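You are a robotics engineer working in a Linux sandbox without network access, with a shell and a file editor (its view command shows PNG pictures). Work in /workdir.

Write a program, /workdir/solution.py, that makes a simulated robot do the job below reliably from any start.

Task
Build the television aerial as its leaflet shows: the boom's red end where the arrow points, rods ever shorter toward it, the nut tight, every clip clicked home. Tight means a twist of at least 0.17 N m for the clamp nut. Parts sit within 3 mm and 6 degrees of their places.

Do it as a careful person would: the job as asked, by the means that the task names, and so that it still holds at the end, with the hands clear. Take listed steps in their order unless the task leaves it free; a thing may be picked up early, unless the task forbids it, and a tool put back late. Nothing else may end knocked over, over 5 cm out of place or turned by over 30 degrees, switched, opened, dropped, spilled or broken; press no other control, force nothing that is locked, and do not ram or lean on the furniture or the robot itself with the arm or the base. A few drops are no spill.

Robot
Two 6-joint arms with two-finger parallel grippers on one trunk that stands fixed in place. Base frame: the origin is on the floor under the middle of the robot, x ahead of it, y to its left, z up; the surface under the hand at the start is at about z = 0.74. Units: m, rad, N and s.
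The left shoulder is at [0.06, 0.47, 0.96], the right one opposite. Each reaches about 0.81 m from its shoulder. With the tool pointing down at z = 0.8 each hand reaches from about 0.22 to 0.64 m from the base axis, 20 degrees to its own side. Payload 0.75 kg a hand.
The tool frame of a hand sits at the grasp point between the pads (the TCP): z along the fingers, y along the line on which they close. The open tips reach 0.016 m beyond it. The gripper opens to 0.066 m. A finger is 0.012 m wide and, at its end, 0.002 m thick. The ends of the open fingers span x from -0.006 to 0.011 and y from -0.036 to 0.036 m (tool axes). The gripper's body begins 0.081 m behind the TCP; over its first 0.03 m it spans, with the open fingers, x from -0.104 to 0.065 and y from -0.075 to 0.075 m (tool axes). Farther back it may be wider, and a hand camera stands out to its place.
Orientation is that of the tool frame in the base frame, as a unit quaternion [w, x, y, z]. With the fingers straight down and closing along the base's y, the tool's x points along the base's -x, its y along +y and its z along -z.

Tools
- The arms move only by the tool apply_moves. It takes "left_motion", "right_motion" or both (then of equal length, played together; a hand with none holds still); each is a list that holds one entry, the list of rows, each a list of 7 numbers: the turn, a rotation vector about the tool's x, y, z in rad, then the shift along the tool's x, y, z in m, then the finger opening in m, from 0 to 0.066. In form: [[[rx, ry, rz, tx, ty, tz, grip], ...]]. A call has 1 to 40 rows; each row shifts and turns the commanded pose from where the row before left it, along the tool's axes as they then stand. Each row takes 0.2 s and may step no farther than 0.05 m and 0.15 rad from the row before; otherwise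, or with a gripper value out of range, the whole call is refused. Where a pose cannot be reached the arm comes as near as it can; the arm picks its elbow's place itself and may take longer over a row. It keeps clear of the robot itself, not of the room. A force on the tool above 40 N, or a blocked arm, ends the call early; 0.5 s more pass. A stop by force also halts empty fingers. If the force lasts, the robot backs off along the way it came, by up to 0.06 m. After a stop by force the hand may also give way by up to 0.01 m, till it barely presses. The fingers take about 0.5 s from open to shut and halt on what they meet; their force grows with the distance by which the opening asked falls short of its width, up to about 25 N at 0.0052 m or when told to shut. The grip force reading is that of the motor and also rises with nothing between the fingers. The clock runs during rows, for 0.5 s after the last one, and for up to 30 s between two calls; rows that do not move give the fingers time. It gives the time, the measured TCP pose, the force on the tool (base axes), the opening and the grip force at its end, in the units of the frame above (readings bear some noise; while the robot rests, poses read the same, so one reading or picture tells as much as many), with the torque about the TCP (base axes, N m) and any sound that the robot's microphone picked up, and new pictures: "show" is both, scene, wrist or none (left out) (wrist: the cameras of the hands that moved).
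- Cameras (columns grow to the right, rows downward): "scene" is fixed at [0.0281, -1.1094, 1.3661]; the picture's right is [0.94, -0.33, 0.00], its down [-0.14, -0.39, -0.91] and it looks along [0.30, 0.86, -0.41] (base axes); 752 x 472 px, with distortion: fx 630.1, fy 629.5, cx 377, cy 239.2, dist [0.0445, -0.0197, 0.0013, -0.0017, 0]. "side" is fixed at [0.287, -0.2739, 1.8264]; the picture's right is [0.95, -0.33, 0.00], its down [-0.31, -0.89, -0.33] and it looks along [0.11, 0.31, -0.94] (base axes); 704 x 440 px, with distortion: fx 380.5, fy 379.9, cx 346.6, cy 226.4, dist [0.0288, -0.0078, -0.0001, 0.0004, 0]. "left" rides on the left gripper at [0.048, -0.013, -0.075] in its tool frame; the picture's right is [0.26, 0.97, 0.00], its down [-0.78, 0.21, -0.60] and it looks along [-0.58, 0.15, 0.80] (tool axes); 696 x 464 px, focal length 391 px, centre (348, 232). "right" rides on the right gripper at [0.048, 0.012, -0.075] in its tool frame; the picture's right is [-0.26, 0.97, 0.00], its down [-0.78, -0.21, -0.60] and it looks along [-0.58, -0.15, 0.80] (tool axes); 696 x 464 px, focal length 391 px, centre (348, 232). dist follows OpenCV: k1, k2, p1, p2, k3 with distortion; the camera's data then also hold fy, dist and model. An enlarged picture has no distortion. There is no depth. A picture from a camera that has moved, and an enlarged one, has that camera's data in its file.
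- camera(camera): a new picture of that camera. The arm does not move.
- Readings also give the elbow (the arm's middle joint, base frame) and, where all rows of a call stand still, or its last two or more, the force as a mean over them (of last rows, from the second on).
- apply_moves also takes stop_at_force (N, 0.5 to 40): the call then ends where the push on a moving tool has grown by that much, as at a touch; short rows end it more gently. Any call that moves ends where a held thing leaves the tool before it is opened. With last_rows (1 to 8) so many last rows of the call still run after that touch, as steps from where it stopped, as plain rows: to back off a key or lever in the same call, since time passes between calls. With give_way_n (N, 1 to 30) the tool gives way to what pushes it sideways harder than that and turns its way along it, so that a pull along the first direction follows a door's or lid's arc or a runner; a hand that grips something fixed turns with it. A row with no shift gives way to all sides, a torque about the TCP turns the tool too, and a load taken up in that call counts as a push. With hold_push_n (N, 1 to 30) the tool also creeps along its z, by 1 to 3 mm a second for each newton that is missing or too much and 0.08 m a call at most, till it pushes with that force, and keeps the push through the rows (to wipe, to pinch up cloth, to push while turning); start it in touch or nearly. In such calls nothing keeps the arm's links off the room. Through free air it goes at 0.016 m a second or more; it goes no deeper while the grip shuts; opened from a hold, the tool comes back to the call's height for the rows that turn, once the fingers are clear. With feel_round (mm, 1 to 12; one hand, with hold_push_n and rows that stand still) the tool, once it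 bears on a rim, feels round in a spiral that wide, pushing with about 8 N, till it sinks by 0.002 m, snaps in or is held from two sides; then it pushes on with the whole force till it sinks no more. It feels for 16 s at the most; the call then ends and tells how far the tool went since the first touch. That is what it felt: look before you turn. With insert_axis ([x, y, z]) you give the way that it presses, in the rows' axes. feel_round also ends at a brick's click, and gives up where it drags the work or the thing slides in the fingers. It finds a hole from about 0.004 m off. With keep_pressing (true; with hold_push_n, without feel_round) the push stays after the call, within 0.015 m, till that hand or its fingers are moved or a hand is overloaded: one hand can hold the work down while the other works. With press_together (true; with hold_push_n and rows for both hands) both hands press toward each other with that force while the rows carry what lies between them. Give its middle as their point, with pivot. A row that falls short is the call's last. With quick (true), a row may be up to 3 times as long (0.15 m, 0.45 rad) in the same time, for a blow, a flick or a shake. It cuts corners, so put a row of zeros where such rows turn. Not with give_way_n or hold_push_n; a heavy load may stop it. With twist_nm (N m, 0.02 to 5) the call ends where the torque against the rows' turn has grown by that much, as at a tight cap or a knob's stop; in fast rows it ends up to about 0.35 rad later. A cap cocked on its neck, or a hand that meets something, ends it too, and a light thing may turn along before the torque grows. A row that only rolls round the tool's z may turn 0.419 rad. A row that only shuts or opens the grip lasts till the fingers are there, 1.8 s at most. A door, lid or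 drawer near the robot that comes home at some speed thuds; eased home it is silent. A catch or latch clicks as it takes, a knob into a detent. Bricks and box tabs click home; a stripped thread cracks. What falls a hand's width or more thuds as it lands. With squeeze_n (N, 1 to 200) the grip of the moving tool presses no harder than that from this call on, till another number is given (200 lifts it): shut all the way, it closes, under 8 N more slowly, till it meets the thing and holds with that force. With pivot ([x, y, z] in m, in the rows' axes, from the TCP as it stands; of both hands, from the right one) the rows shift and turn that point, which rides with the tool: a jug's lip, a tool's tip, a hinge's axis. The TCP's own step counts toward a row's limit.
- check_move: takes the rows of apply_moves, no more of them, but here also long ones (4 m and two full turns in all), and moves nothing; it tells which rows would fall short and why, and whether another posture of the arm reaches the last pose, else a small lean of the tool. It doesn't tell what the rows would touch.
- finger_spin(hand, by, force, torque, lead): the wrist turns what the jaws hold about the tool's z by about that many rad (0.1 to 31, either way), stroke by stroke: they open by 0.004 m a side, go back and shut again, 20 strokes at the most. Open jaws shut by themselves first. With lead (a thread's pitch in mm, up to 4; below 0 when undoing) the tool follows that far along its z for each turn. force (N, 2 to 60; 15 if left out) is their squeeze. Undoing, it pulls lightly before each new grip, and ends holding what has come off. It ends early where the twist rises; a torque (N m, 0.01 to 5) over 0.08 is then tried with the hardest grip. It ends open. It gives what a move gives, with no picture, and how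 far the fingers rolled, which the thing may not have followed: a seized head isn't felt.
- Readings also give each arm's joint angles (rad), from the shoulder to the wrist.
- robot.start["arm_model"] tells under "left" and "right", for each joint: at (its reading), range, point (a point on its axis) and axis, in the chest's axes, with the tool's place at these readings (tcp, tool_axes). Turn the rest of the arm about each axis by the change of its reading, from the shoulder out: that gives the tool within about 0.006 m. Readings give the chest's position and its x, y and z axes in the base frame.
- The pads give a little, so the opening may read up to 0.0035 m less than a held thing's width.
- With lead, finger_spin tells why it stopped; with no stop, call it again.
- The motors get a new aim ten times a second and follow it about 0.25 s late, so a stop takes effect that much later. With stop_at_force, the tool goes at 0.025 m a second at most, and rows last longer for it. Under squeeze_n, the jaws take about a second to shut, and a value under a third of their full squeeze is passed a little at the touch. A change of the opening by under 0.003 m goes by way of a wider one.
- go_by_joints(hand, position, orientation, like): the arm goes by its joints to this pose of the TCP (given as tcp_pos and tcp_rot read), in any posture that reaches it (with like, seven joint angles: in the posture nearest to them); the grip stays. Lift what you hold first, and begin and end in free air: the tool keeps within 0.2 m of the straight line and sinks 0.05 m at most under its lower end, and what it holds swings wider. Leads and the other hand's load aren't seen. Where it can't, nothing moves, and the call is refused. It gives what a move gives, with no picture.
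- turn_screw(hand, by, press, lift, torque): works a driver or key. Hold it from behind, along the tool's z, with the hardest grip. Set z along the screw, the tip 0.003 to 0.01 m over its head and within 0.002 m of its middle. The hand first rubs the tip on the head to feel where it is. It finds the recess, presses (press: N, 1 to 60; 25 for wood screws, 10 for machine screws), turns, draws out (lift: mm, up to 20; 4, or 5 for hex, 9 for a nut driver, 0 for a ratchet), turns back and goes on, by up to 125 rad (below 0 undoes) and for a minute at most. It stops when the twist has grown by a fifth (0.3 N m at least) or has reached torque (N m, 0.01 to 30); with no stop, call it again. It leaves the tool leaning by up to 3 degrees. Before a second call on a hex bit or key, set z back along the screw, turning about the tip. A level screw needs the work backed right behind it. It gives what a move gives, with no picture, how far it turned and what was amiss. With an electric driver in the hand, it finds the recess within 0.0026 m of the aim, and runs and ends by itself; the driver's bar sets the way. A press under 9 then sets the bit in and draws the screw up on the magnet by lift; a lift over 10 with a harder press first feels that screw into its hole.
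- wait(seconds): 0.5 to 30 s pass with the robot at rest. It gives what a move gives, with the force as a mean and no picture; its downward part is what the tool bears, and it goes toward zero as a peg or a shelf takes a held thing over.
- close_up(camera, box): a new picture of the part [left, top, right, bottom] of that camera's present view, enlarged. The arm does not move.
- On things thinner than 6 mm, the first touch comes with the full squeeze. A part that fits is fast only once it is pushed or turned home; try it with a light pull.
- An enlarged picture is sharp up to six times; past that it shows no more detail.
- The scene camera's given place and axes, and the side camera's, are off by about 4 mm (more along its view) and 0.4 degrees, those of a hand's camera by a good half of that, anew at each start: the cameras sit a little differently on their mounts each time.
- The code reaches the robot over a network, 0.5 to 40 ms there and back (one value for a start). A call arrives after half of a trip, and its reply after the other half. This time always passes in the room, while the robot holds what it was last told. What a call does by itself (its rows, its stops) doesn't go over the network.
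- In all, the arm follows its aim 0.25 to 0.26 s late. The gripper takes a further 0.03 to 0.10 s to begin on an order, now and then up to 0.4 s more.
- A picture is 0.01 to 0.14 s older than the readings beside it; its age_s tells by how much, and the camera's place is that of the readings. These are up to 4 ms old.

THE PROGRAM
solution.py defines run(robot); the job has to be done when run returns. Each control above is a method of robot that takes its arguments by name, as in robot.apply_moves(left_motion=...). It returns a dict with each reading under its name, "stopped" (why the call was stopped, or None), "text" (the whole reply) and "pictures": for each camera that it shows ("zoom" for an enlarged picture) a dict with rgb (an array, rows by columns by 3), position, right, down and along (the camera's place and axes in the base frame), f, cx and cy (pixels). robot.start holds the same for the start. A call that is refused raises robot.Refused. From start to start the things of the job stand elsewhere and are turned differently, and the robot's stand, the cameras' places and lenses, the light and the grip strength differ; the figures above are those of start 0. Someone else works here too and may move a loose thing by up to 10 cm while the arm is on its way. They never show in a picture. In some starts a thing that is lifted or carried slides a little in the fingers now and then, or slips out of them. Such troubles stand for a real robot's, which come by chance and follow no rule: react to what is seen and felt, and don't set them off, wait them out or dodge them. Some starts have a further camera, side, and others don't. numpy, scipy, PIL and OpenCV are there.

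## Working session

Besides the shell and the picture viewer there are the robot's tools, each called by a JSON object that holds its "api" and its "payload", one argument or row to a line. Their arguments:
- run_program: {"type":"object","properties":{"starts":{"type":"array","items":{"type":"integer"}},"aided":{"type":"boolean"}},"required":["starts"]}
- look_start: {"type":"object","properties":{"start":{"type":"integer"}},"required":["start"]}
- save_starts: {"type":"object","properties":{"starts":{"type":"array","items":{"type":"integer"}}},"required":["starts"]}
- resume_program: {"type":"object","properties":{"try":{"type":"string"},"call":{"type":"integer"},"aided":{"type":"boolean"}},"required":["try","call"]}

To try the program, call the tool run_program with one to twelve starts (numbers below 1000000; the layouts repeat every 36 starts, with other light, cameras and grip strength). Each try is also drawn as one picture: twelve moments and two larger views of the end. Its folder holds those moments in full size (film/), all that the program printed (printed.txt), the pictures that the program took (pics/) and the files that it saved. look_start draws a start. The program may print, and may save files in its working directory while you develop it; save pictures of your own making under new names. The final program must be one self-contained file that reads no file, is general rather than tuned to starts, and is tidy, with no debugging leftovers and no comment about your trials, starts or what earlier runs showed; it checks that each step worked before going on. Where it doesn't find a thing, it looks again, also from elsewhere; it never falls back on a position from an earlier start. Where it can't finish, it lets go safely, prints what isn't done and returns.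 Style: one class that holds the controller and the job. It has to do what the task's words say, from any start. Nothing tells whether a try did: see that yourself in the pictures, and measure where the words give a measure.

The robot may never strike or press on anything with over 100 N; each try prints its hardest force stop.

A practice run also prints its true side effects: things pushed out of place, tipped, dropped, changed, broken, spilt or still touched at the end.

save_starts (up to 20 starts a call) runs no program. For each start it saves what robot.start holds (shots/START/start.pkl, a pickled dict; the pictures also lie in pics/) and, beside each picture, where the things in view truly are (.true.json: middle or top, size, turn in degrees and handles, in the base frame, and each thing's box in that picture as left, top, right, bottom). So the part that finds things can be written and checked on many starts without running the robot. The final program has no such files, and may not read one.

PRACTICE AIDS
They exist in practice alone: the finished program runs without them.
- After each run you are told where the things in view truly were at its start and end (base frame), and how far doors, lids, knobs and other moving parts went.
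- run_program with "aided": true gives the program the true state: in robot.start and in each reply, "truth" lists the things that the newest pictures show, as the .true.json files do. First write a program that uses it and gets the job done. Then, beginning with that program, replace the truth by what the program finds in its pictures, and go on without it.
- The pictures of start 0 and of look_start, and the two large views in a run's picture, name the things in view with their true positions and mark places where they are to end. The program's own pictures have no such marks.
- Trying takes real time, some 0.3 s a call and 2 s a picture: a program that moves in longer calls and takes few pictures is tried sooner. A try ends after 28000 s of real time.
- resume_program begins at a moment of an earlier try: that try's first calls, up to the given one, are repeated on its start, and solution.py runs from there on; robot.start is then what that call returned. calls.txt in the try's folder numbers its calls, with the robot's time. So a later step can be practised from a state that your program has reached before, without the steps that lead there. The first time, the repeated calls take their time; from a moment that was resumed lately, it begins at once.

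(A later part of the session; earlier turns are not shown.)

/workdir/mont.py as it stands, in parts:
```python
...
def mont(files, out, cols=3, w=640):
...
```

{"api": "run_program", "payload": {
  "starts": [79,81,83,84,86,57]
}}

```text
start 79: the program ran to its end; ended at 1113 s after 612 calls; force stops 0; side effects: none; picture: runs/054_start79/film.png
truly, at the start (base frame, m): aerial foot middle [0.562, 0.075, 0.784], turned 44.0 degrees; aerial boom middle [0.318, 0.108, 0.763], turned -91.0 degrees; washer middle [0.335, -0.228, 0.757], turned -90.0 degrees; balun board middle [0.387, 0.039, 0.748], turned -119.0 degrees; clamp nut middle [0.566, -0.102, 0.748], turned 33.0 degrees; gain knob middle [0.422, -0.043, 0.748], turned 154.0 degrees; brown director middle [0.695, 0.467, 0.75], turned 171.0 degrees; red director middle [0.484, 0.382, 0.758], turned 174.0 degrees; orange director middle [0.61, 0.294, 0.75], turned 143.0 degrees; yellow director middle [0.298, 0.543, 0.756], turned -167.0 degrees; green director middle [0.468, 0.234, 0.75], turned 87.0 degrees; blue director middle [0.611, 0.511, 0.758], turned 168.0 degrees; purple director middle [0.374, 0.425, 0.758], turned -110.0 degrees; grey director middle [0.441, 0.548, 0.751], turned 117.0 degrees; folded dipole middle [0.5, -0.228, 0.758], turned 0.0 degrees; dipole cover middle [0.442, -0.337, 0.755], turned 7.0 degrees
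truly, at the end (base frame, m): aerial foot middle [0.402, -0.039, 0.784], turned 85.0 degrees; aerial boom middle [0.402, -0.037, 0.807], turned 86.0 degrees; balun board middle [0.392, -0.176, 0.827], turned -94.0 degrees; clamp nut middle [0.402, -0.039, 0.824], turned 21.0 degrees; gain knob middle [0.442, -0.042, 0.773], turned 178.0 degrees; brown director middle [0.395, -0.131, 0.817], turned -94.0 degrees; red director middle [0.399, -0.086, 0.817], turned 86.0 degrees; orange director middle [0.405, 0.002, 0.817], turned 86.0 degrees; yellow director middle [0.408, 0.035, 0.817], turned 86.0 degrees; green director middle [0.41, 0.068, 0.817], turned -94.0 degrees; blue director middle [0.412, 0.101, 0.817], turned 86.0 degrees; purple director middle [0.415, 0.134, 0.817], turned 86.0 degrees; grey director middle [0.417, 0.167, 0.817], turned 86.0 degrees; folded dipole middle [0.392, -0.177, 0.816], turned 86.0 degrees; dipole cover middle [0.392, -0.177, 0.83], turned 86.0 degrees; reflector bracket middle [0.388, -0.234, 0.842], turned 86.0 degrees
Trouble: the foot is not where it was
The aerial is built.

start 81: the program ran to its end; ended at 1107 s after 601 calls; force stops 0; side effects: none; picture: runs/054_start81/film.png
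truly, at the start (base frame, m): aerial foot middle [0.543, 0.026, 0.784], turned 165.0 degrees; aerial boom middle [0.316, 0.013, 0.763], turned -94.0 degrees; washer middle [0.335, -0.328, 0.757], turned -90.0 degrees; balun board middle [0.377, -0.319, 0.756], turned 53.0 degrees; clamp nut middle [0.467, -0.307, 0.756], turned 132.0 degrees; gain knob middle [0.329, -0.414, 0.756], turned -143.0 degrees; brown director middle [0.672, 0.2, 0.75], turned 169.0 degrees; red director middle [0.4, 0.348, 0.758], turned 0.0 degrees; orange director middle [0.6, 0.348, 0.758], turned 0.0 degrees; yellow director middle [0.518, 0.181, 0.75], turned -100.0 degrees; green director middle [0.554, 0.402, 0.758], turned -13.0 degrees; blue director middle [0.684, 0.413, 0.75], turned 152.0 degrees; purple director middle [0.545, 0.224, 0.75], turned 89.0 degrees; grey director middle [0.41, 0.23, 0.75], turned 81.0 degrees; folded dipole middle [0.549, -0.162, 0.75], turned -156.0 degrees; dipole cover middle [0.464, -0.428, 0.757], turned 34.0 degrees
truly, at the end (base frame, m): aerial foot middle [0.401, -0.079, 0.784], turned 83.0 degrees; aerial boom middle [0.401, -0.075, 0.807], turned 83.0 degrees; washer middle [0.4, -0.079, 0.816], turned -7.0 degrees; balun board middle [0.384, -0.214, 0.827], turned 83.0 degrees; clamp nut middle [0.401, -0.079, 0.824], turned -13.0 degrees; gain knob middle [0.44, -0.083, 0.773], turned 40.0 degrees; brown director middle [0.39, -0.17, 0.817], turned 83.0 degrees; red director middle [0.395, -0.125, 0.817], turned 83.0 degrees; orange director middle [0.406, -0.037, 0.817], turned 83.0 degrees; yellow director middle [0.41, -0.004, 0.817], turned -97.0 degrees; green director middle [0.414, 0.029, 0.817], turned -97.0 degrees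; blue director middle [0.418, 0.062, 0.817], turned 83.0 degrees; purple director middle [0.422, 0.094, 0.817], turned 83.0 degrees; grey director middle [0.426, 0.127, 0.817], turned -97.0 degrees; folded dipole middle [0.384, -0.215, 0.816], turned 84.0 degrees; dipole cover middle [0.384, -0.215, 0.83], turned 83.0 degrees
Trouble: the boom has slipped out of the fingers
Trouble: the arm was stopped: stopped in row 3 (right hand): the held thing left the tool; the commanded pose is now the measured one
The aerial is built.

start 83: the program ran to its end; ended at 1132 s after 636 calls; force stops 0; side effects: none; picture: runs/054_start83/film.png
truly, at the start (base frame, m): aerial foot middle [0.603, -0.095, 0.784], turned -86.0 degrees; aerial boom middle [0.279, -0.014, 0.747], turned 92.0 degrees; washer middle [0.335, -0.328, 0.757], turned -90.0 degrees; balun board middle [0.381, -0.319, 0.756], turned 75.0 degrees; clamp nut middle [0.415, -0.178, 0.748], turned -11.0 degrees; gain knob middle [0.296, -0.433, 0.748], turned 46.0 degrees; brown director middle [0.615, 0.378, 0.758], turned 95.0 degrees; red director middle [0.595, 0.176, 0.75], turned -178.0 degrees; orange director middle [0.711, 0.291, 0.75], turned -43.0 degrees; yellow director middle [0.32, 0.348, 0.758], turned 0.0 degrees; green director middle [0.448, 0.447, 0.756], turned -19.0 degrees; blue director middle [0.477, 0.292, 0.758], turned -2.0 degrees; purple director middle [0.36, 0.348, 0.758], turned 0.0 degrees; grey director middle [0.395, 0.144, 0.75], turned -12.0 degrees; folded dipole middle [0.5, -0.328, 0.758], turned 0.0 degrees; dipole cover middle [0.359, -0.26, 0.758], turned -70.0 degrees
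truly, at the end (base frame, m): aerial foot middle [0.43, -0.129, 0.784], turned 83.0 degrees; aerial boom middle [0.431, -0.125, 0.807], turned 83.0 degrees; balun board middle [0.415, -0.265, 0.827], turned 84.0 degrees; clamp nut middle [0.43, -0.129, 0.824], turned -11.0 degrees; gain knob middle [0.47, -0.133, 0.773], turned 179.0 degrees; brown director middle [0.42, -0.22, 0.817], turned 84.0 degrees; red director middle [0.425, -0.175, 0.817], turned 84.0 degrees; orange director middle [0.435, -0.086, 0.817], turned 84.0 degrees; yellow director middle [0.439, -0.054, 0.817], turned -96.0 degrees; green director middle [0.443, -0.021, 0.817], turned -96.0 degrees; blue director middle [0.446, 0.012, 0.817], turned 84.0 degrees; purple director middle [0.45, 0.045, 0.817], turned -97.0 degrees; grey director middle [0.454, 0.078, 0.817], turned 84.0 degrees; folded dipole middle [0.415, -0.265, 0.816], turned 84.0 degrees; dipole cover middle [0.415, -0.265, 0.83], turned -96.0 degrees; reflector bracket middle [0.408, -0.322, 0.842], turned 83.0 degrees
The aerial is built.

start 84: the program ran to its end; ended at 1120 s after 636 calls; force stops 0; side effects: none; picture: runs/054_start84/film.png
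truly, at the start (base frame, m): aerial foot middle [0.58, -0.104, 0.784], turned -40.0 degrees; aerial boom middle [0.38, 0.006, 0.747], turned -92.0 degrees; washer middle [0.336, -0.321, 0.757], turned -90.0 degrees; balun board middle [0.43, -0.064, 0.748], turned -78.0 degrees; clamp nut middle [0.333, -0.216, 0.75], turned -177.0 degrees; gain knob middle [0.297, -0.38, 0.756], turned -62.0 degrees; brown director middle [0.457, 0.417, 0.758], turned -170.0 degrees; red director middle [0.35, 0.433, 0.758], turned 93.0 degrees; orange director middle [0.647, 0.303, 0.75], turned -137.0 degrees; yellow director middle [0.321, 0.326, 0.758], turned -177.0 degrees; green director middle [0.614, 0.064, 0.75], turned 102.0 degrees; blue director middle [0.428, 0.189, 0.75], turned 10.0 degrees; purple director middle [0.36, 0.348, 0.758], turned 0.0 degrees; grey director middle [0.614, 0.198, 0.75], turned -95.0 degrees; folded dipole middle [0.501, -0.321, 0.758], turned 0.0 degrees; dipole cover middle [0.362, -0.391, 0.758], turned 87.0 degrees
truly, at the end (base frame, m): aerial foot middle [0.414, -0.098, 0.784], turned 84.0 degrees; aerial boom middle [0.414, -0.095, 0.807], turned 84.0 degrees; balun board middle [0.4, -0.234, 0.827], turned 84.0 degrees; clamp nut middle [0.414, -0.098, 0.824], turned 166.0 degrees; gain knob middle [0.454, -0.102, 0.773], turned 70.0 degrees; brown director middle [0.404, -0.189, 0.817], turned -96.0 degrees; red director middle [0.409, -0.145, 0.817], turned 84.0 degrees; orange director middle [0.419, -0.056, 0.817], turned -96.0 degrees; yellow director middle [0.422, -0.023, 0.817], turned -96.0 degrees; green director middle [0.425, 0.01, 0.817], turned -96.0 degrees; blue director middle [0.429, 0.042, 0.817],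 turned 84.0 degrees; purple director middle [0.432, 0.075, 0.817], turned -96.0 degrees; grey director middle [0.436, 0.108, 0.817], turned -96.0 degrees; folded dipole middle [0.4, -0.235, 0.816], turned 84.0 degrees; dipole cover middle [0.4, -0.235, 0.83], turned 83.0 degrees; reflector bracket middle [0.394, -0.292, 0.842], turned 84.0 degrees
Trouble: the yellow director is not where it was
The aerial is built.

start 86: the program ran to its end; ended at 1181 s after 649 calls; force stops 0; side effects: none; picture: runs/054_start86/film.png
truly, at the start (base frame, m): aerial foot middle [0.57, 0.129, 0.784], turned 3.0 degrees; aerial boom middle [0.392, 0.093, 0.747], turned -99.0 degrees; washer middle [0.335, -0.228, 0.757], turned -90.0 degrees; balun board middle [0.424, -0.279, 0.756], turned 142.0 degrees; clamp nut middle [0.452, -0.106, 0.748], turned -29.0 degrees; gain knob middle [0.452, -0.048, 0.748], turned 163.0 degrees; brown director middle [0.545, 0.297, 0.75], turned -171.0 degrees; red director middle [0.4, 0.448, 0.758], turned 0.0 degrees; orange director middle [0.703, 0.445, 0.75], turned -115.0 degrees; yellow director middle [0.32, 0.448, 0.758], turned 0.0 degrees; green director middle [0.526, 0.526, 0.758], turned -79.0 degrees; blue director middle [0.636, 0.263, 0.75], turned 41.0 degrees; purple director middle [0.36, 0.448, 0.758], turned 0.0 degrees; grey director middle [0.42, 0.338, 0.75], turned -92.0 degrees; folded dipole middle [0.522, -0.259, 0.758], turned -154.0 degrees; dipole cover middle [0.53, -0.008, 0.75], turned 170.0 degrees
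truly, at the end (base frame, m): aerial foot middle [0.424, -0.034, 0.784], turned 86.0 degrees; aerial boom middle [0.424, -0.03, 0.807], turned 85.0 degrees; balun board middle [0.413, -0.17, 0.827], turned 85.0 degrees; clamp nut middle [0.424, -0.034, 0.824], turned 49.0 degrees; gain knob middle [0.464, -0.037, 0.773], turned -102.0 degrees; brown director middle [0.416, -0.125, 0.817], turned 86.0 degrees; red director middle [0.42, -0.08, 0.817], turned 85.0 degrees; orange director middle [0.427, 0.009, 0.817], turned -94.0 degrees; yellow director middle [0.43, 0.042, 0.817], turned -95.0 degrees; green director middle [0.433, 0.075, 0.817], turned 85.0 degrees; blue director middle [0.435, 0.108, 0.817], turned 86.0 degrees; purple director middle [0.438, 0.14, 0.817], turned -95.0 degrees; grey director middle [0.441, 0.173, 0.817], turned -95.0 degrees; folded dipole middle [0.413, -0.171, 0.816], turned 85.0 degrees; dipole cover middle [0.413, -0.171, 0.83], turned -95.0 degrees; reflector bracket middle [0.408, -0.227, 0.842], turned 86.0 degrees
Trouble: the nut is not where it was
Trouble: the orange director lies another way round
The aerial is built.

start 57: the program ran to its end; ended at 1216 s after 691 calls; force stops 0; side effects: none; picture: runs/054_start57/film.png
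truly, at the start (base frame, m): aerial foot middle [0.575, -0.104, 0.784], turned -149.0 degrees; aerial boom middle [0.311, 0.008, 0.763], turned -91.0 degrees; washer middle [0.335, -0.328, 0.757], turned -90.0 degrees; balun board middle [0.544, -0.228, 0.753], turned 176.0 degrees; clamp nut middle [0.393, -0.13, 0.748], turned -115.0 degrees; gain knob middle [0.309, -0.397, 0.756], turned -128.0 degrees; brown director middle [0.535, 0.22, 0.75], turned 85.0 degrees; red director middle [0.372, 0.322, 0.758], turned 168.0 degrees; orange director middle [0.687, 0.163, 0.75], turned -1.0 degrees; yellow director middle [0.317, 0.361, 0.758], turned -4.0 degrees; green director middle [0.674, 0.324, 0.75], turned -177.0 degrees; blue director middle [0.413, 0.15, 0.75], turned 6.0 degrees; purple director middle [0.474, 0.088, 0.75], turned 12.0 degrees; grey director middle [0.6, 0.07, 0.75], turned -180.0 degrees; folded dipole middle [0.424, -0.279, 0.758], turned 93.0 degrees; dipole cover middle [0.415, -0.435, 0.755], turned 112.0 degrees
truly, at the end (base frame, m): aerial foot middle [0.411, -0.07, 0.784], turned 90.0 degrees; aerial boom middle [0.411, -0.067, 0.807], turned 90.0 degrees; balun board middle [0.412, -0.208, 0.827], turned -90.0 degrees; clamp nut middle [0.411, -0.07, 0.824], turned -73.0 degrees; brown director middle [0.412, -0.162, 0.817], turned -91.0 degrees; red director middle [0.411, -0.117, 0.817], turned 90.0 degrees; orange director middle [0.411, -0.028, 0.817], turned -89.0 degrees; yellow director middle [0.41, 0.005, 0.817], turned -90.0 degrees; green director middle [0.41, 0.038, 0.817], turned -89.0 degrees; blue director middle [0.41, 0.071, 0.817], turned 90.0 degrees; purple director middle [0.41, 0.104, 0.817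], turned 91.0 degrees; grey director middle [0.409, 0.137, 0.817], turned -90.0 degrees; folded dipole middle [0.412, -0.208, 0.816], turned 90.0 degrees; dipole cover middle [0.412, -0.208, 0.83], turned 90.0 degrees; reflector bracket middle [0.412, -0.265, 0.842], turned 91.0 degrees; reflector rod middle [0.413, -0.282, 0.843], turned -89.0 degrees
The aerial is built.
```

```bash
cd /workdir && ls runs/054_start79 runs/054_start79/film && ls runs/054_start79/pics | tail -5 && python3 -c "
from PIL import Image
print(Image.open('runs/054_start79/film.png').size)"; cat endv.py; tail -5 runs/054_start79/calls.txt | cut -c1-300
```

```text
runs/054_start79:
calls.txt
film
film.png
pics
printed.txt
solution.py

runs/054_start79/film:
00_0s.png
01_34s.png
02_95s.png
03_126s.png
04_182s.png
05_261s.png
06_368s.png
07_525s.png
08_732s.png
09_856s.png
10_1001s.png
11_1113s.png
656_right.png
658_right.json
658_right.png
663_right.json
663_right.png
(1280, 1000)
import sys,glob; from mont import mont
fs=[sorted(glob.glob(d+'/views/*.png'))[-1] for d in sorted(glob.glob(f'runs/{sys.argv[1]}_*'))]
print(fs); mont(fs,'tmp/m.png',4,450)
608 1104.2 s apply_moves
609 1105.6 s apply_moves
610 1106.5 s apply_moves
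611 1107.8 s apply_moves
612 1113.4 s apply_moves
```

View /workdir/runs/054_start57/film.png

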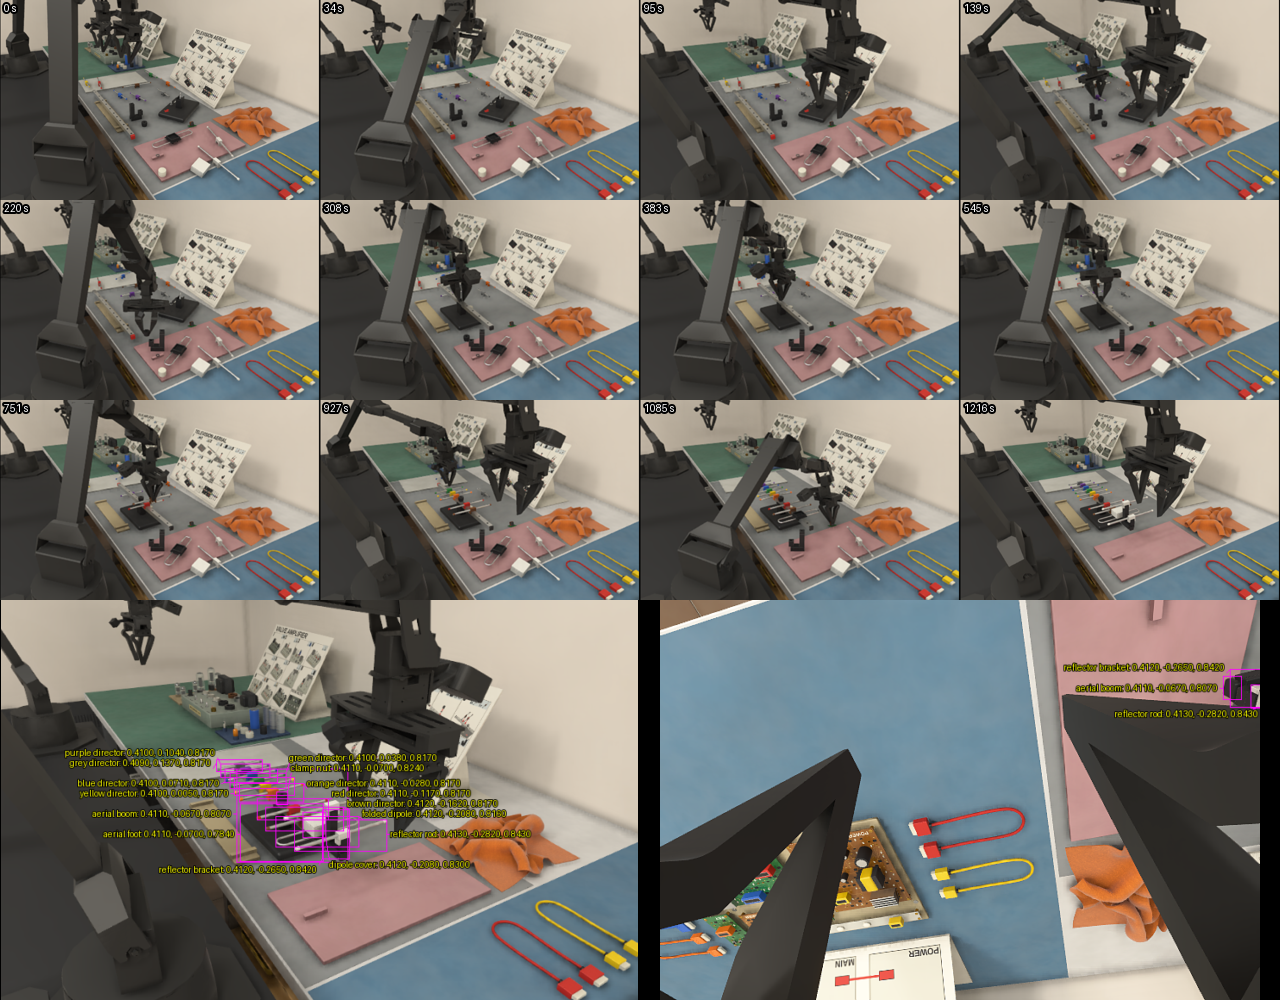

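```bash
cd /workdir && cat > endp.py <<'E'
import sys,glob,os; from mont import mont
fs=[]
for d in sorted(glob.glob(f'runs/{sys.argv[1]}_*')):
    ps=sorted(glob.glob(d+'/pics/*.png'),key=lambda p:int(os.path.basename(p).split('_')[0]))
    fs.append(ps[-1])
print(fs); mont(fs,'tmp/m.png',3,600)
E
python3 endp.py 054; ls runs/054_start79/pics | wc -l; cat runs/054_start81/printed.txt
```

```text
['runs/054_start57/pics/744_right.png', 'runs/054_start79/pics/663_right.png', 'runs/054_start81/pics/651_right.png', 'runs/054_start83/pics/687_right.png', 'runs/054_start84/pics/686_right.png', 'runs/054_start86/pics/700_right.png']
486
Trouble: the boom has slipped out of the fingers
Trouble: the arm was stopped: stopped in row 3 (right hand): the held thing left the tool; the commanded pose is now the measured one
The aerial is built.
```

View /workdir/tmp/m.png

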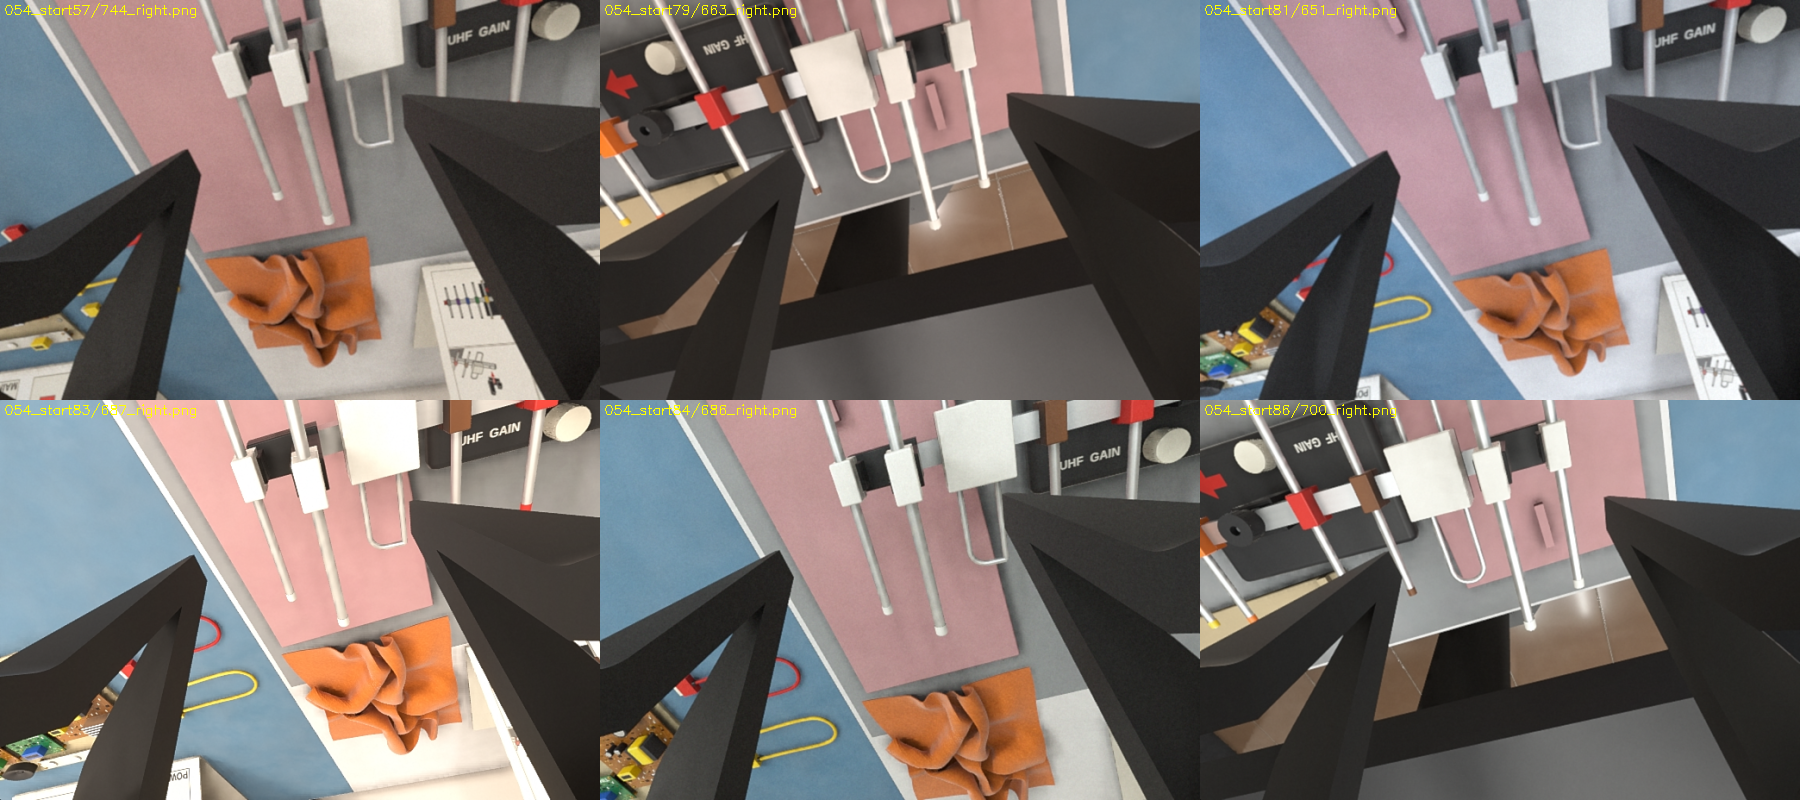

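```bash
cd /workdir; cmp solution.py tmp/solution_0810.py && echo same
```

```text
same
```

{"api": "run_program", "payload": {
  "starts": [58,59,92,61,62,64]
}}

```text
start 58: the program ran to its end; ended at 1036 s after 579 calls; force stops 0; side effects: none; picture: runs/055_start58/film.png
truly, at the start (base frame, m): aerial foot middle [0.509, -0.197, 0.784], turned 172.0 degrees; aerial boom middle [0.267, -0.097, 0.763], turned -90.0 degrees; washer middle [0.285, -0.428, 0.757], turned -90.0 degrees; balun board middle [0.3, -0.378, 0.756], turned -29.0 degrees; clamp nut middle [0.361, -0.105, 0.748], turned -130.0 degrees; gain knob middle [0.411, -0.547, 0.748], turned -65.0 degrees; brown director middle [0.522, 0.279, 0.758], turned -26.0 degrees; red director middle [0.334, 0.266, 0.758], turned 9.0 degrees; orange director middle [0.661, 0.259, 0.75], turned 148.0 degrees; yellow director middle [0.277, 0.243, 0.758], turned 0.0 degrees; green director middle [0.386, 0.102, 0.75], turned 90.0 degrees; blue director middle [0.622, 0.004, 0.75], turned 174.0 degrees; purple director middle [0.502, 0.038, 0.75], turned -118.0 degrees; grey director middle [0.397, 0.244, 0.758], turned 0.0 degrees; folded dipole middle [0.45, -0.428, 0.758], turned 0.0 degrees; dipole cover middle [0.334, -0.485, 0.758], turned -87.0 degrees
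truly, at the end (base frame, m): aerial foot middle [0.389, -0.05, 0.784], turned 85.0 degrees; aerial boom middle [0.39, -0.046, 0.807], turned 85.0 degrees; balun board middle [0.376, -0.186, 0.827], turned 85.0 degrees; clamp nut middle [0.389, -0.05, 0.824], turned -57.0 degrees; gain knob middle [0.429, -0.053, 0.773], turned 80.0 degrees; brown director middle [0.381, -0.141, 0.817], turned 84.0 degrees; red director middle [0.385, -0.096, 0.817], turned 85.0 degrees; orange director middle [0.393, -0.007, 0.817], turned -95.0 degrees; yellow director middle [0.396, 0.026, 0.817], turned -95.0 degrees; green director middle [0.399, 0.059, 0.817], turned 85.0 degrees; blue director middle [0.402, 0.091, 0.817], turned -95.0 degrees; purple director middle [0.406, 0.124, 0.817], turned -95.0 degrees; grey director middle [0.409, 0.157, 0.817], turned 85.0 degrees; folded dipole middle [0.377, -0.186, 0.816], turned 85.0 degrees; dipole cover middle [0.377, -0.186, 0.83], turned 84.0 degrees; reflector bracket middle [0.371, -0.243, 0.842], turned 85.0 degrees
The aerial is built.

start 59: the program ran to its end; ended at 1135 s after 611 calls; force stops 0; side effects: none; picture: runs/055_start59/film.png
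truly, at the start (base frame, m): aerial foot middle [0.582, -0.072, 0.784], turned 102.0 degrees; aerial boom middle [0.33, -0.093, 0.763], turned -90.0 degrees; washer middle [0.335, -0.428, 0.757], turned -90.0 degrees; balun board middle [0.622, -0.206, 0.748], turned 57.0 degrees; clamp nut middle [0.403, -0.118, 0.748], turned -125.0 degrees; gain knob middle [0.563, -0.281, 0.748], turned -51.0 degrees; brown director middle [0.581, 0.23, 0.758], turned 180.0 degrees; red director middle [0.468, 0.328, 0.758], turned -85.0 degrees; orange director middle [0.68, 0.269, 0.75], turned 25.0 degrees; yellow director middle [0.399, 0.085, 0.75], turned 167.0 degrees; green director middle [0.462, 0.089, 0.75], turned 7.0 degrees; blue director middle [0.603, 0.087, 0.75], turned -123.0 degrees; purple director middle [0.36, 0.248, 0.758], turned 0.0 degrees; grey director middle [0.28, 0.167, 0.746], turned 22.0 degrees; folded dipole middle [0.49, -0.219, 0.75], turned -87.0 degrees; dipole cover middle [0.304, -0.539, 0.755], turned -60.0 degrees
truly, at the end (base frame, m): aerial foot middle [0.422, -0.088, 0.784], turned 91.0 degrees; aerial boom middle [0.423, -0.084, 0.807], turned 91.0 degrees; washer middle [0.422, -0.088, 0.816], turned -180.0 degrees; balun board middle [0.424, -0.225, 0.827], turned 90.0 degrees; clamp nut middle [0.422, -0.088, 0.824], turned 153.0 degrees; gain knob middle [0.462, -0.087, 0.773], turned -66.0 degrees; brown director middle [0.424, -0.179, 0.817], turned -89.0 degrees; red director middle [0.423, -0.134, 0.817], turned -89.0 degrees; orange director middle [0.422, -0.045, 0.817], turned 91.0 degrees; yellow director middle [0.422, -0.012, 0.817], turned -89.0 degrees; green director middle [0.421, 0.021, 0.817], turned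 91.0 degrees; blue director middle [0.421, 0.054, 0.817], turned -90.0 degrees; purple director middle [0.421, 0.087, 0.817], turned -90.0 degrees; grey director middle [0.42, 0.12, 0.817], turned -90.0 degrees; folded dipole middle [0.424, -0.225, 0.816], turned 91.0 degrees; dipole cover middle [0.424, -0.225, 0.83], turned -89.0 degrees
The aerial is built.

start 92: the program ran to its end; ended at 1036 s after 571 calls; force stops 0; side effects: none; picture: runs/055_start92/film.png
truly, at the start (base frame, m): aerial foot middle [0.562, -0.06, 0.784], turned 13.0 degrees; aerial boom middle [0.362, -0.064, 0.747], turned 90.0 degrees; washer middle [0.335, -0.428, 0.757], turned -90.0 degrees; balun board middle [0.568, -0.209, 0.748], turned -132.0 degrees; clamp nut middle [0.585, -0.265, 0.748], turned 162.0 degrees; gain knob middle [0.327, -0.357, 0.756], turned -26.0 degrees; brown director middle [0.596, 0.114, 0.75], turned 89.0 degrees; red director middle [0.586, 0.061, 0.75], turned 84.0 degrees; orange director middle [0.664, 0.304, 0.75], turned 111.0 degrees; yellow director middle [0.357, 0.343, 0.75], turned -90.0 degrees; green director middle [0.479, 0.252, 0.758], turned 2.0 degrees; blue director middle [0.559, 0.254, 0.758], turned 2.0 degrees; purple director middle [0.397, 0.242, 0.758], turned -1.0 degrees; grey director middle [0.302, 0.155, 0.756], turned -167.0 degrees; folded dipole middle [0.399, -0.391, 0.758], turned 175.0 degrees; dipole cover middle [0.425, -0.547, 0.75], turned -25.0 degrees
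truly, at the end (base frame, m): aerial foot middle [0.412, -0.072, 0.784], turned 85.0 degrees; aerial boom middle [0.412, -0.069, 0.807], turned 85.0 degrees; balun board middle [0.399, -0.21, 0.827], turned 85.0 degrees; clamp nut middle [0.412, -0.072, 0.824], turned -142.0 degrees; gain knob middle [0.451, -0.076, 0.773], turned 159.0 degrees; brown director middle [0.404, -0.163, 0.817], turned 85.0 degrees; red director middle [0.408, -0.119, 0.817], turned 85.0 degrees; orange director middle [0.416, -0.03, 0.817], turned 85.0 degrees; yellow director middle [0.419, 0.003, 0.817], turned 85.0 degrees; green director middle [0.422, 0.036, 0.817], turned 85.0 degrees; blue director middle [0.425, 0.069, 0.817], turned 85.0 degrees; purple director middle [0.428, 0.101, 0.817], turned -95.0 degrees; grey director middle [0.431, 0.134, 0.817], turned 85.0 degrees; folded dipole middle [0.399, -0.209, 0.816], turned 85.0 degrees; dipole cover middle [0.399, -0.209, 0.83], turned 85.0 degrees; reflector bracket middle [0.394, -0.266, 0.842], turned 85.0 degrees
The aerial is built.

start 61: the program ran to its end; ended at 1171 s after 641 calls; force stops 0; side effects: none; picture: runs/055_start61/film.png
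truly, at the start (base frame, m): aerial foot middle [0.57, -0.13, 0.784], turned -129.0 degrees; aerial boom middle [0.326, -0.1, 0.763], turned -88.0 degrees; washer middle [0.335, -0.428, 0.757], turned -90.0 degrees; balun board middle [0.306, -0.366, 0.756], turned 128.0 degrees; clamp nut middle [0.638, -0.267, 0.748], turned 116.0 degrees; gain knob middle [0.34, -0.545, 0.748], turned 153.0 degrees; brown director middle [0.455, 0.216, 0.758], turned -95.0 degrees; red director middle [0.412, 0.33, 0.758], turned 150.0 degrees; orange director middle [0.6, 0.248, 0.758], turned 0.0 degrees; yellow director middle [0.398, 0.087, 0.75], turned 165.0 degrees; green director middle [0.346, 0.208, 0.758], turned -178.0 degrees; blue director middle [0.493, 0.076, 0.75], turned 164.0 degrees; purple director middle [0.634, 0.315, 0.75], turned -5.0 degrees; grey director middle [0.645, 0.088, 0.75], turned 96.0 degrees; folded dipole middle [0.456, -0.295, 0.75], turned -89.0 degrees; dipole cover middle [0.407, -0.474, 0.758], turned -169.0 degrees
truly, at the end (base frame, m): aerial foot middle [0.426, -0.103, 0.784], turned 91.0 degrees; aerial boom middle [0.426, -0.1, 0.807], turned 91.0 degrees; washer middle [0.426, -0.103, 0.816], turned -179.0 degrees; balun board middle [0.429, -0.24, 0.827], turned 91.0 degrees; clamp nut middle [0.426, -0.103, 0.824], turned 162.0 degrees; gain knob middle [0.466, -0.102, 0.773], turned 25.0 degrees; brown director middle [0.428, -0.195, 0.817], turned -89.0 degrees; red director middle [0.427, -0.15, 0.817], turned -89.0 degrees; orange director middle [0.425, -0.061, 0.817], turned -88.0 degrees; yellow director middle [0.424, -0.028, 0.817], turned -89.0 degrees; green director middle [0.424, 0.005, 0.817], turned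 92.0 degrees; blue director middle [0.423, 0.038, 0.817], turned -89.0 degrees; purple director middle [0.422, 0.071, 0.817], turned -89.0 degrees; grey director middle [0.421, 0.104, 0.817], turned -89.0 degrees; folded dipole middle [0.429, -0.241, 0.816], turned 91.0 degrees; dipole cover middle [0.429, -0.241, 0.83], turned 91.0 degrees
The aerial is built.

start 62: the program ran to its end; ended at 2060 s after 798 calls; force stops 0; side effects: none; picture: runs/055_start62/film.png
truly, at the start (base frame, m): aerial foot middle [0.53, 0.002, 0.784], turned 1.0 degrees; aerial boom middle [0.33, -0.096, 0.763], turned -77.0 degrees; balun board middle [0.391, -0.548, 0.748], turned -52.0 degrees; clamp nut middle [0.429, -0.2, 0.748], turned 45.0 degrees; gain knob middle [0.453, -0.358, 0.756], turned -155.0 degrees; brown director middle [0.52, 0.248, 0.758], turned 0.0 degrees; red director middle [0.4, 0.248, 0.758], turned 0.0 degrees; orange director middle [0.645, 0.29, 0.75], turned 1.0 degrees; yellow director middle [0.347, 0.269, 0.758], turned 178.0 degrees; green director middle [0.552, 0.108, 0.75], turned 92.0 degrees; blue director middle [0.595, 0.142, 0.75], turned 88.0 degrees; purple director middle [0.445, 0.247, 0.758], turned -3.0 degrees; grey director middle [0.703, 0.253, 0.75], turned -17.0 degrees; folded dipole middle [0.5, -0.471, 0.758], turned -7.0 degrees; dipole cover middle [0.401, -0.424, 0.758], turned 149.0 degrees; reflector bracket middle [0.445, -0.121, 0.775], turned -155.0 degrees
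truly, at the end (base frame, m): aerial foot middle [0.439, -0.085, 0.784], turned 94.0 degrees; aerial boom middle [0.439, -0.082, 0.807], turned 94.0 degrees; balun board middle [0.391, -0.548, 0.748], turned -52.0 degrees; clamp nut middle [0.439, -0.085, 0.824], turned 46.0 degrees; gain knob middle [0.479, -0.082, 0.773], turned -32.0 degrees; brown director middle [0.446, -0.177, 0.817], turned -86.0 degrees; red director middle [0.442, -0.132, 0.817], turned 94.0 degrees; orange director middle [0.436, -0.043, 0.817], turned 94.0 degrees; yellow director middle [0.433, -0.011, 0.817], turned 94.0 degrees; green director middle [0.431, 0.022, 0.817], turned 95.0 degrees; blue director middle [0.429, 0.055, 0.817], turned 94.0 degrees; purple director middle [0.426, 0.088, 0.817], turned 94.0 degrees; grey director middle [0.703, 0.253, 0.75], turned -17.0 degrees; folded dipole middle [0.5, -0.471, 0.758], turned -7.0 degrees; dipole cover middle [0.401, -0.424, 0.758], turned 149.0 degrees; reflector bracket middle [0.504, -0.307, 0.775], turned -17.0 degrees
Trouble: the washer does not sit in its place
Trouble: the grey director is nowhere to be seen
Trouble: the grey director is nowhere to be seen
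Trouble: the grey director is nowhere to be seen
Trouble: the grey director is nowhere to be seen
Trouble: the grey director is nowhere to be seen
Trouble: the grey director is nowhere to be seen
Trouble: the grey director is nowhere to be seen
Trouble: the grey director is nowhere to be seen
Trouble: the grey director is nowhere to be seen
Trouble: the grey director is nowhere to be seen
Not done: fitting the grey director, fitting the dipole, fitting the balun, fitting the cover, fitting the bracket, fitting the low reflector, fitting the high reflector

start 64: the program ran to its end; ended at 1305 s after 755 calls; force stops 0; side effects: none; picture: runs/055_start64/film.png
truly, at the start (base frame, m): aerial foot middle [0.505, -0.074, 0.784], turned -176.0 degrees; aerial boom middle [0.314, -0.099, 0.763], turned -81.0 degrees; washer middle [0.335, -0.428, 0.757], turned -90.0 degrees; balun board middle [0.499, -0.257, 0.748], turned 110.0 degrees; clamp nut middle [0.416, -0.178, 0.748], turned -161.0 degrees; gain knob middle [0.426, -0.275, 0.748], turned -6.0 degrees; brown director middle [0.52, 0.248, 0.758], turned 0.0 degrees; red director middle [0.435, 0.214, 0.758], turned -9.0 degrees; orange director middle [0.6, 0.248, 0.758], turned 0.0 degrees; yellow director middle [0.334, 0.357, 0.746], turned -79.0 degrees; green director middle [0.649, -0.074, 0.75], turned -164.0 degrees; blue director middle [0.683, 0.288, 0.75], turned -23.0 degrees; purple director middle [0.43, 0.097, 0.75], turned -91.0 degrees; grey director middle [0.599, 0.11, 0.75], turned 119.0 degrees; folded dipole middle [0.5, -0.428, 0.758], turned 0.0 degrees; dipole cover middle [0.343, -0.547, 0.75], turned -98.0 degrees
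truly, at the end (base frame, m): aerial foot middle [0.422, -0.093, 0.784], turned 96.0 degrees; aerial boom middle [0.421, -0.091, 0.807], turned 96.0 degrees; washer middle [0.422, -0.093, 0.816], turned -173.0 degrees; balun board middle [0.437, -0.231, 0.827], turned 97.0 degrees; clamp nut middle [0.422, -0.093, 0.824], turned -99.0 degrees; gain knob middle [0.461, -0.089, 0.773], turned -170.0 degrees; brown director middle [0.432, -0.185, 0.817], turned 97.0 degrees; red director middle [0.427, -0.14, 0.817], turned 97.0 degrees; orange director middle [0.417, -0.052, 0.817], turned -83.0 degrees; yellow director middle [0.414, -0.019, 0.817], turned 97.0 degrees; green director middle [0.41, 0.014, 0.817], turned 96.0 degrees; blue director middle [0.406, 0.046, 0.817], turned 96.0 degrees; purple director middle [0.403, 0.079, 0.817], turned -84.0 degrees; grey director middle [0.399, 0.112, 0.817], turned -84.0 degrees; folded dipole middle [0.437, -0.231, 0.816], turned 97.0 degrees; dipole cover middle [0.437, -0.231, 0.83], turned -84.0 degrees
Trouble: the high reflector is not where it was
The aerial is built.
```

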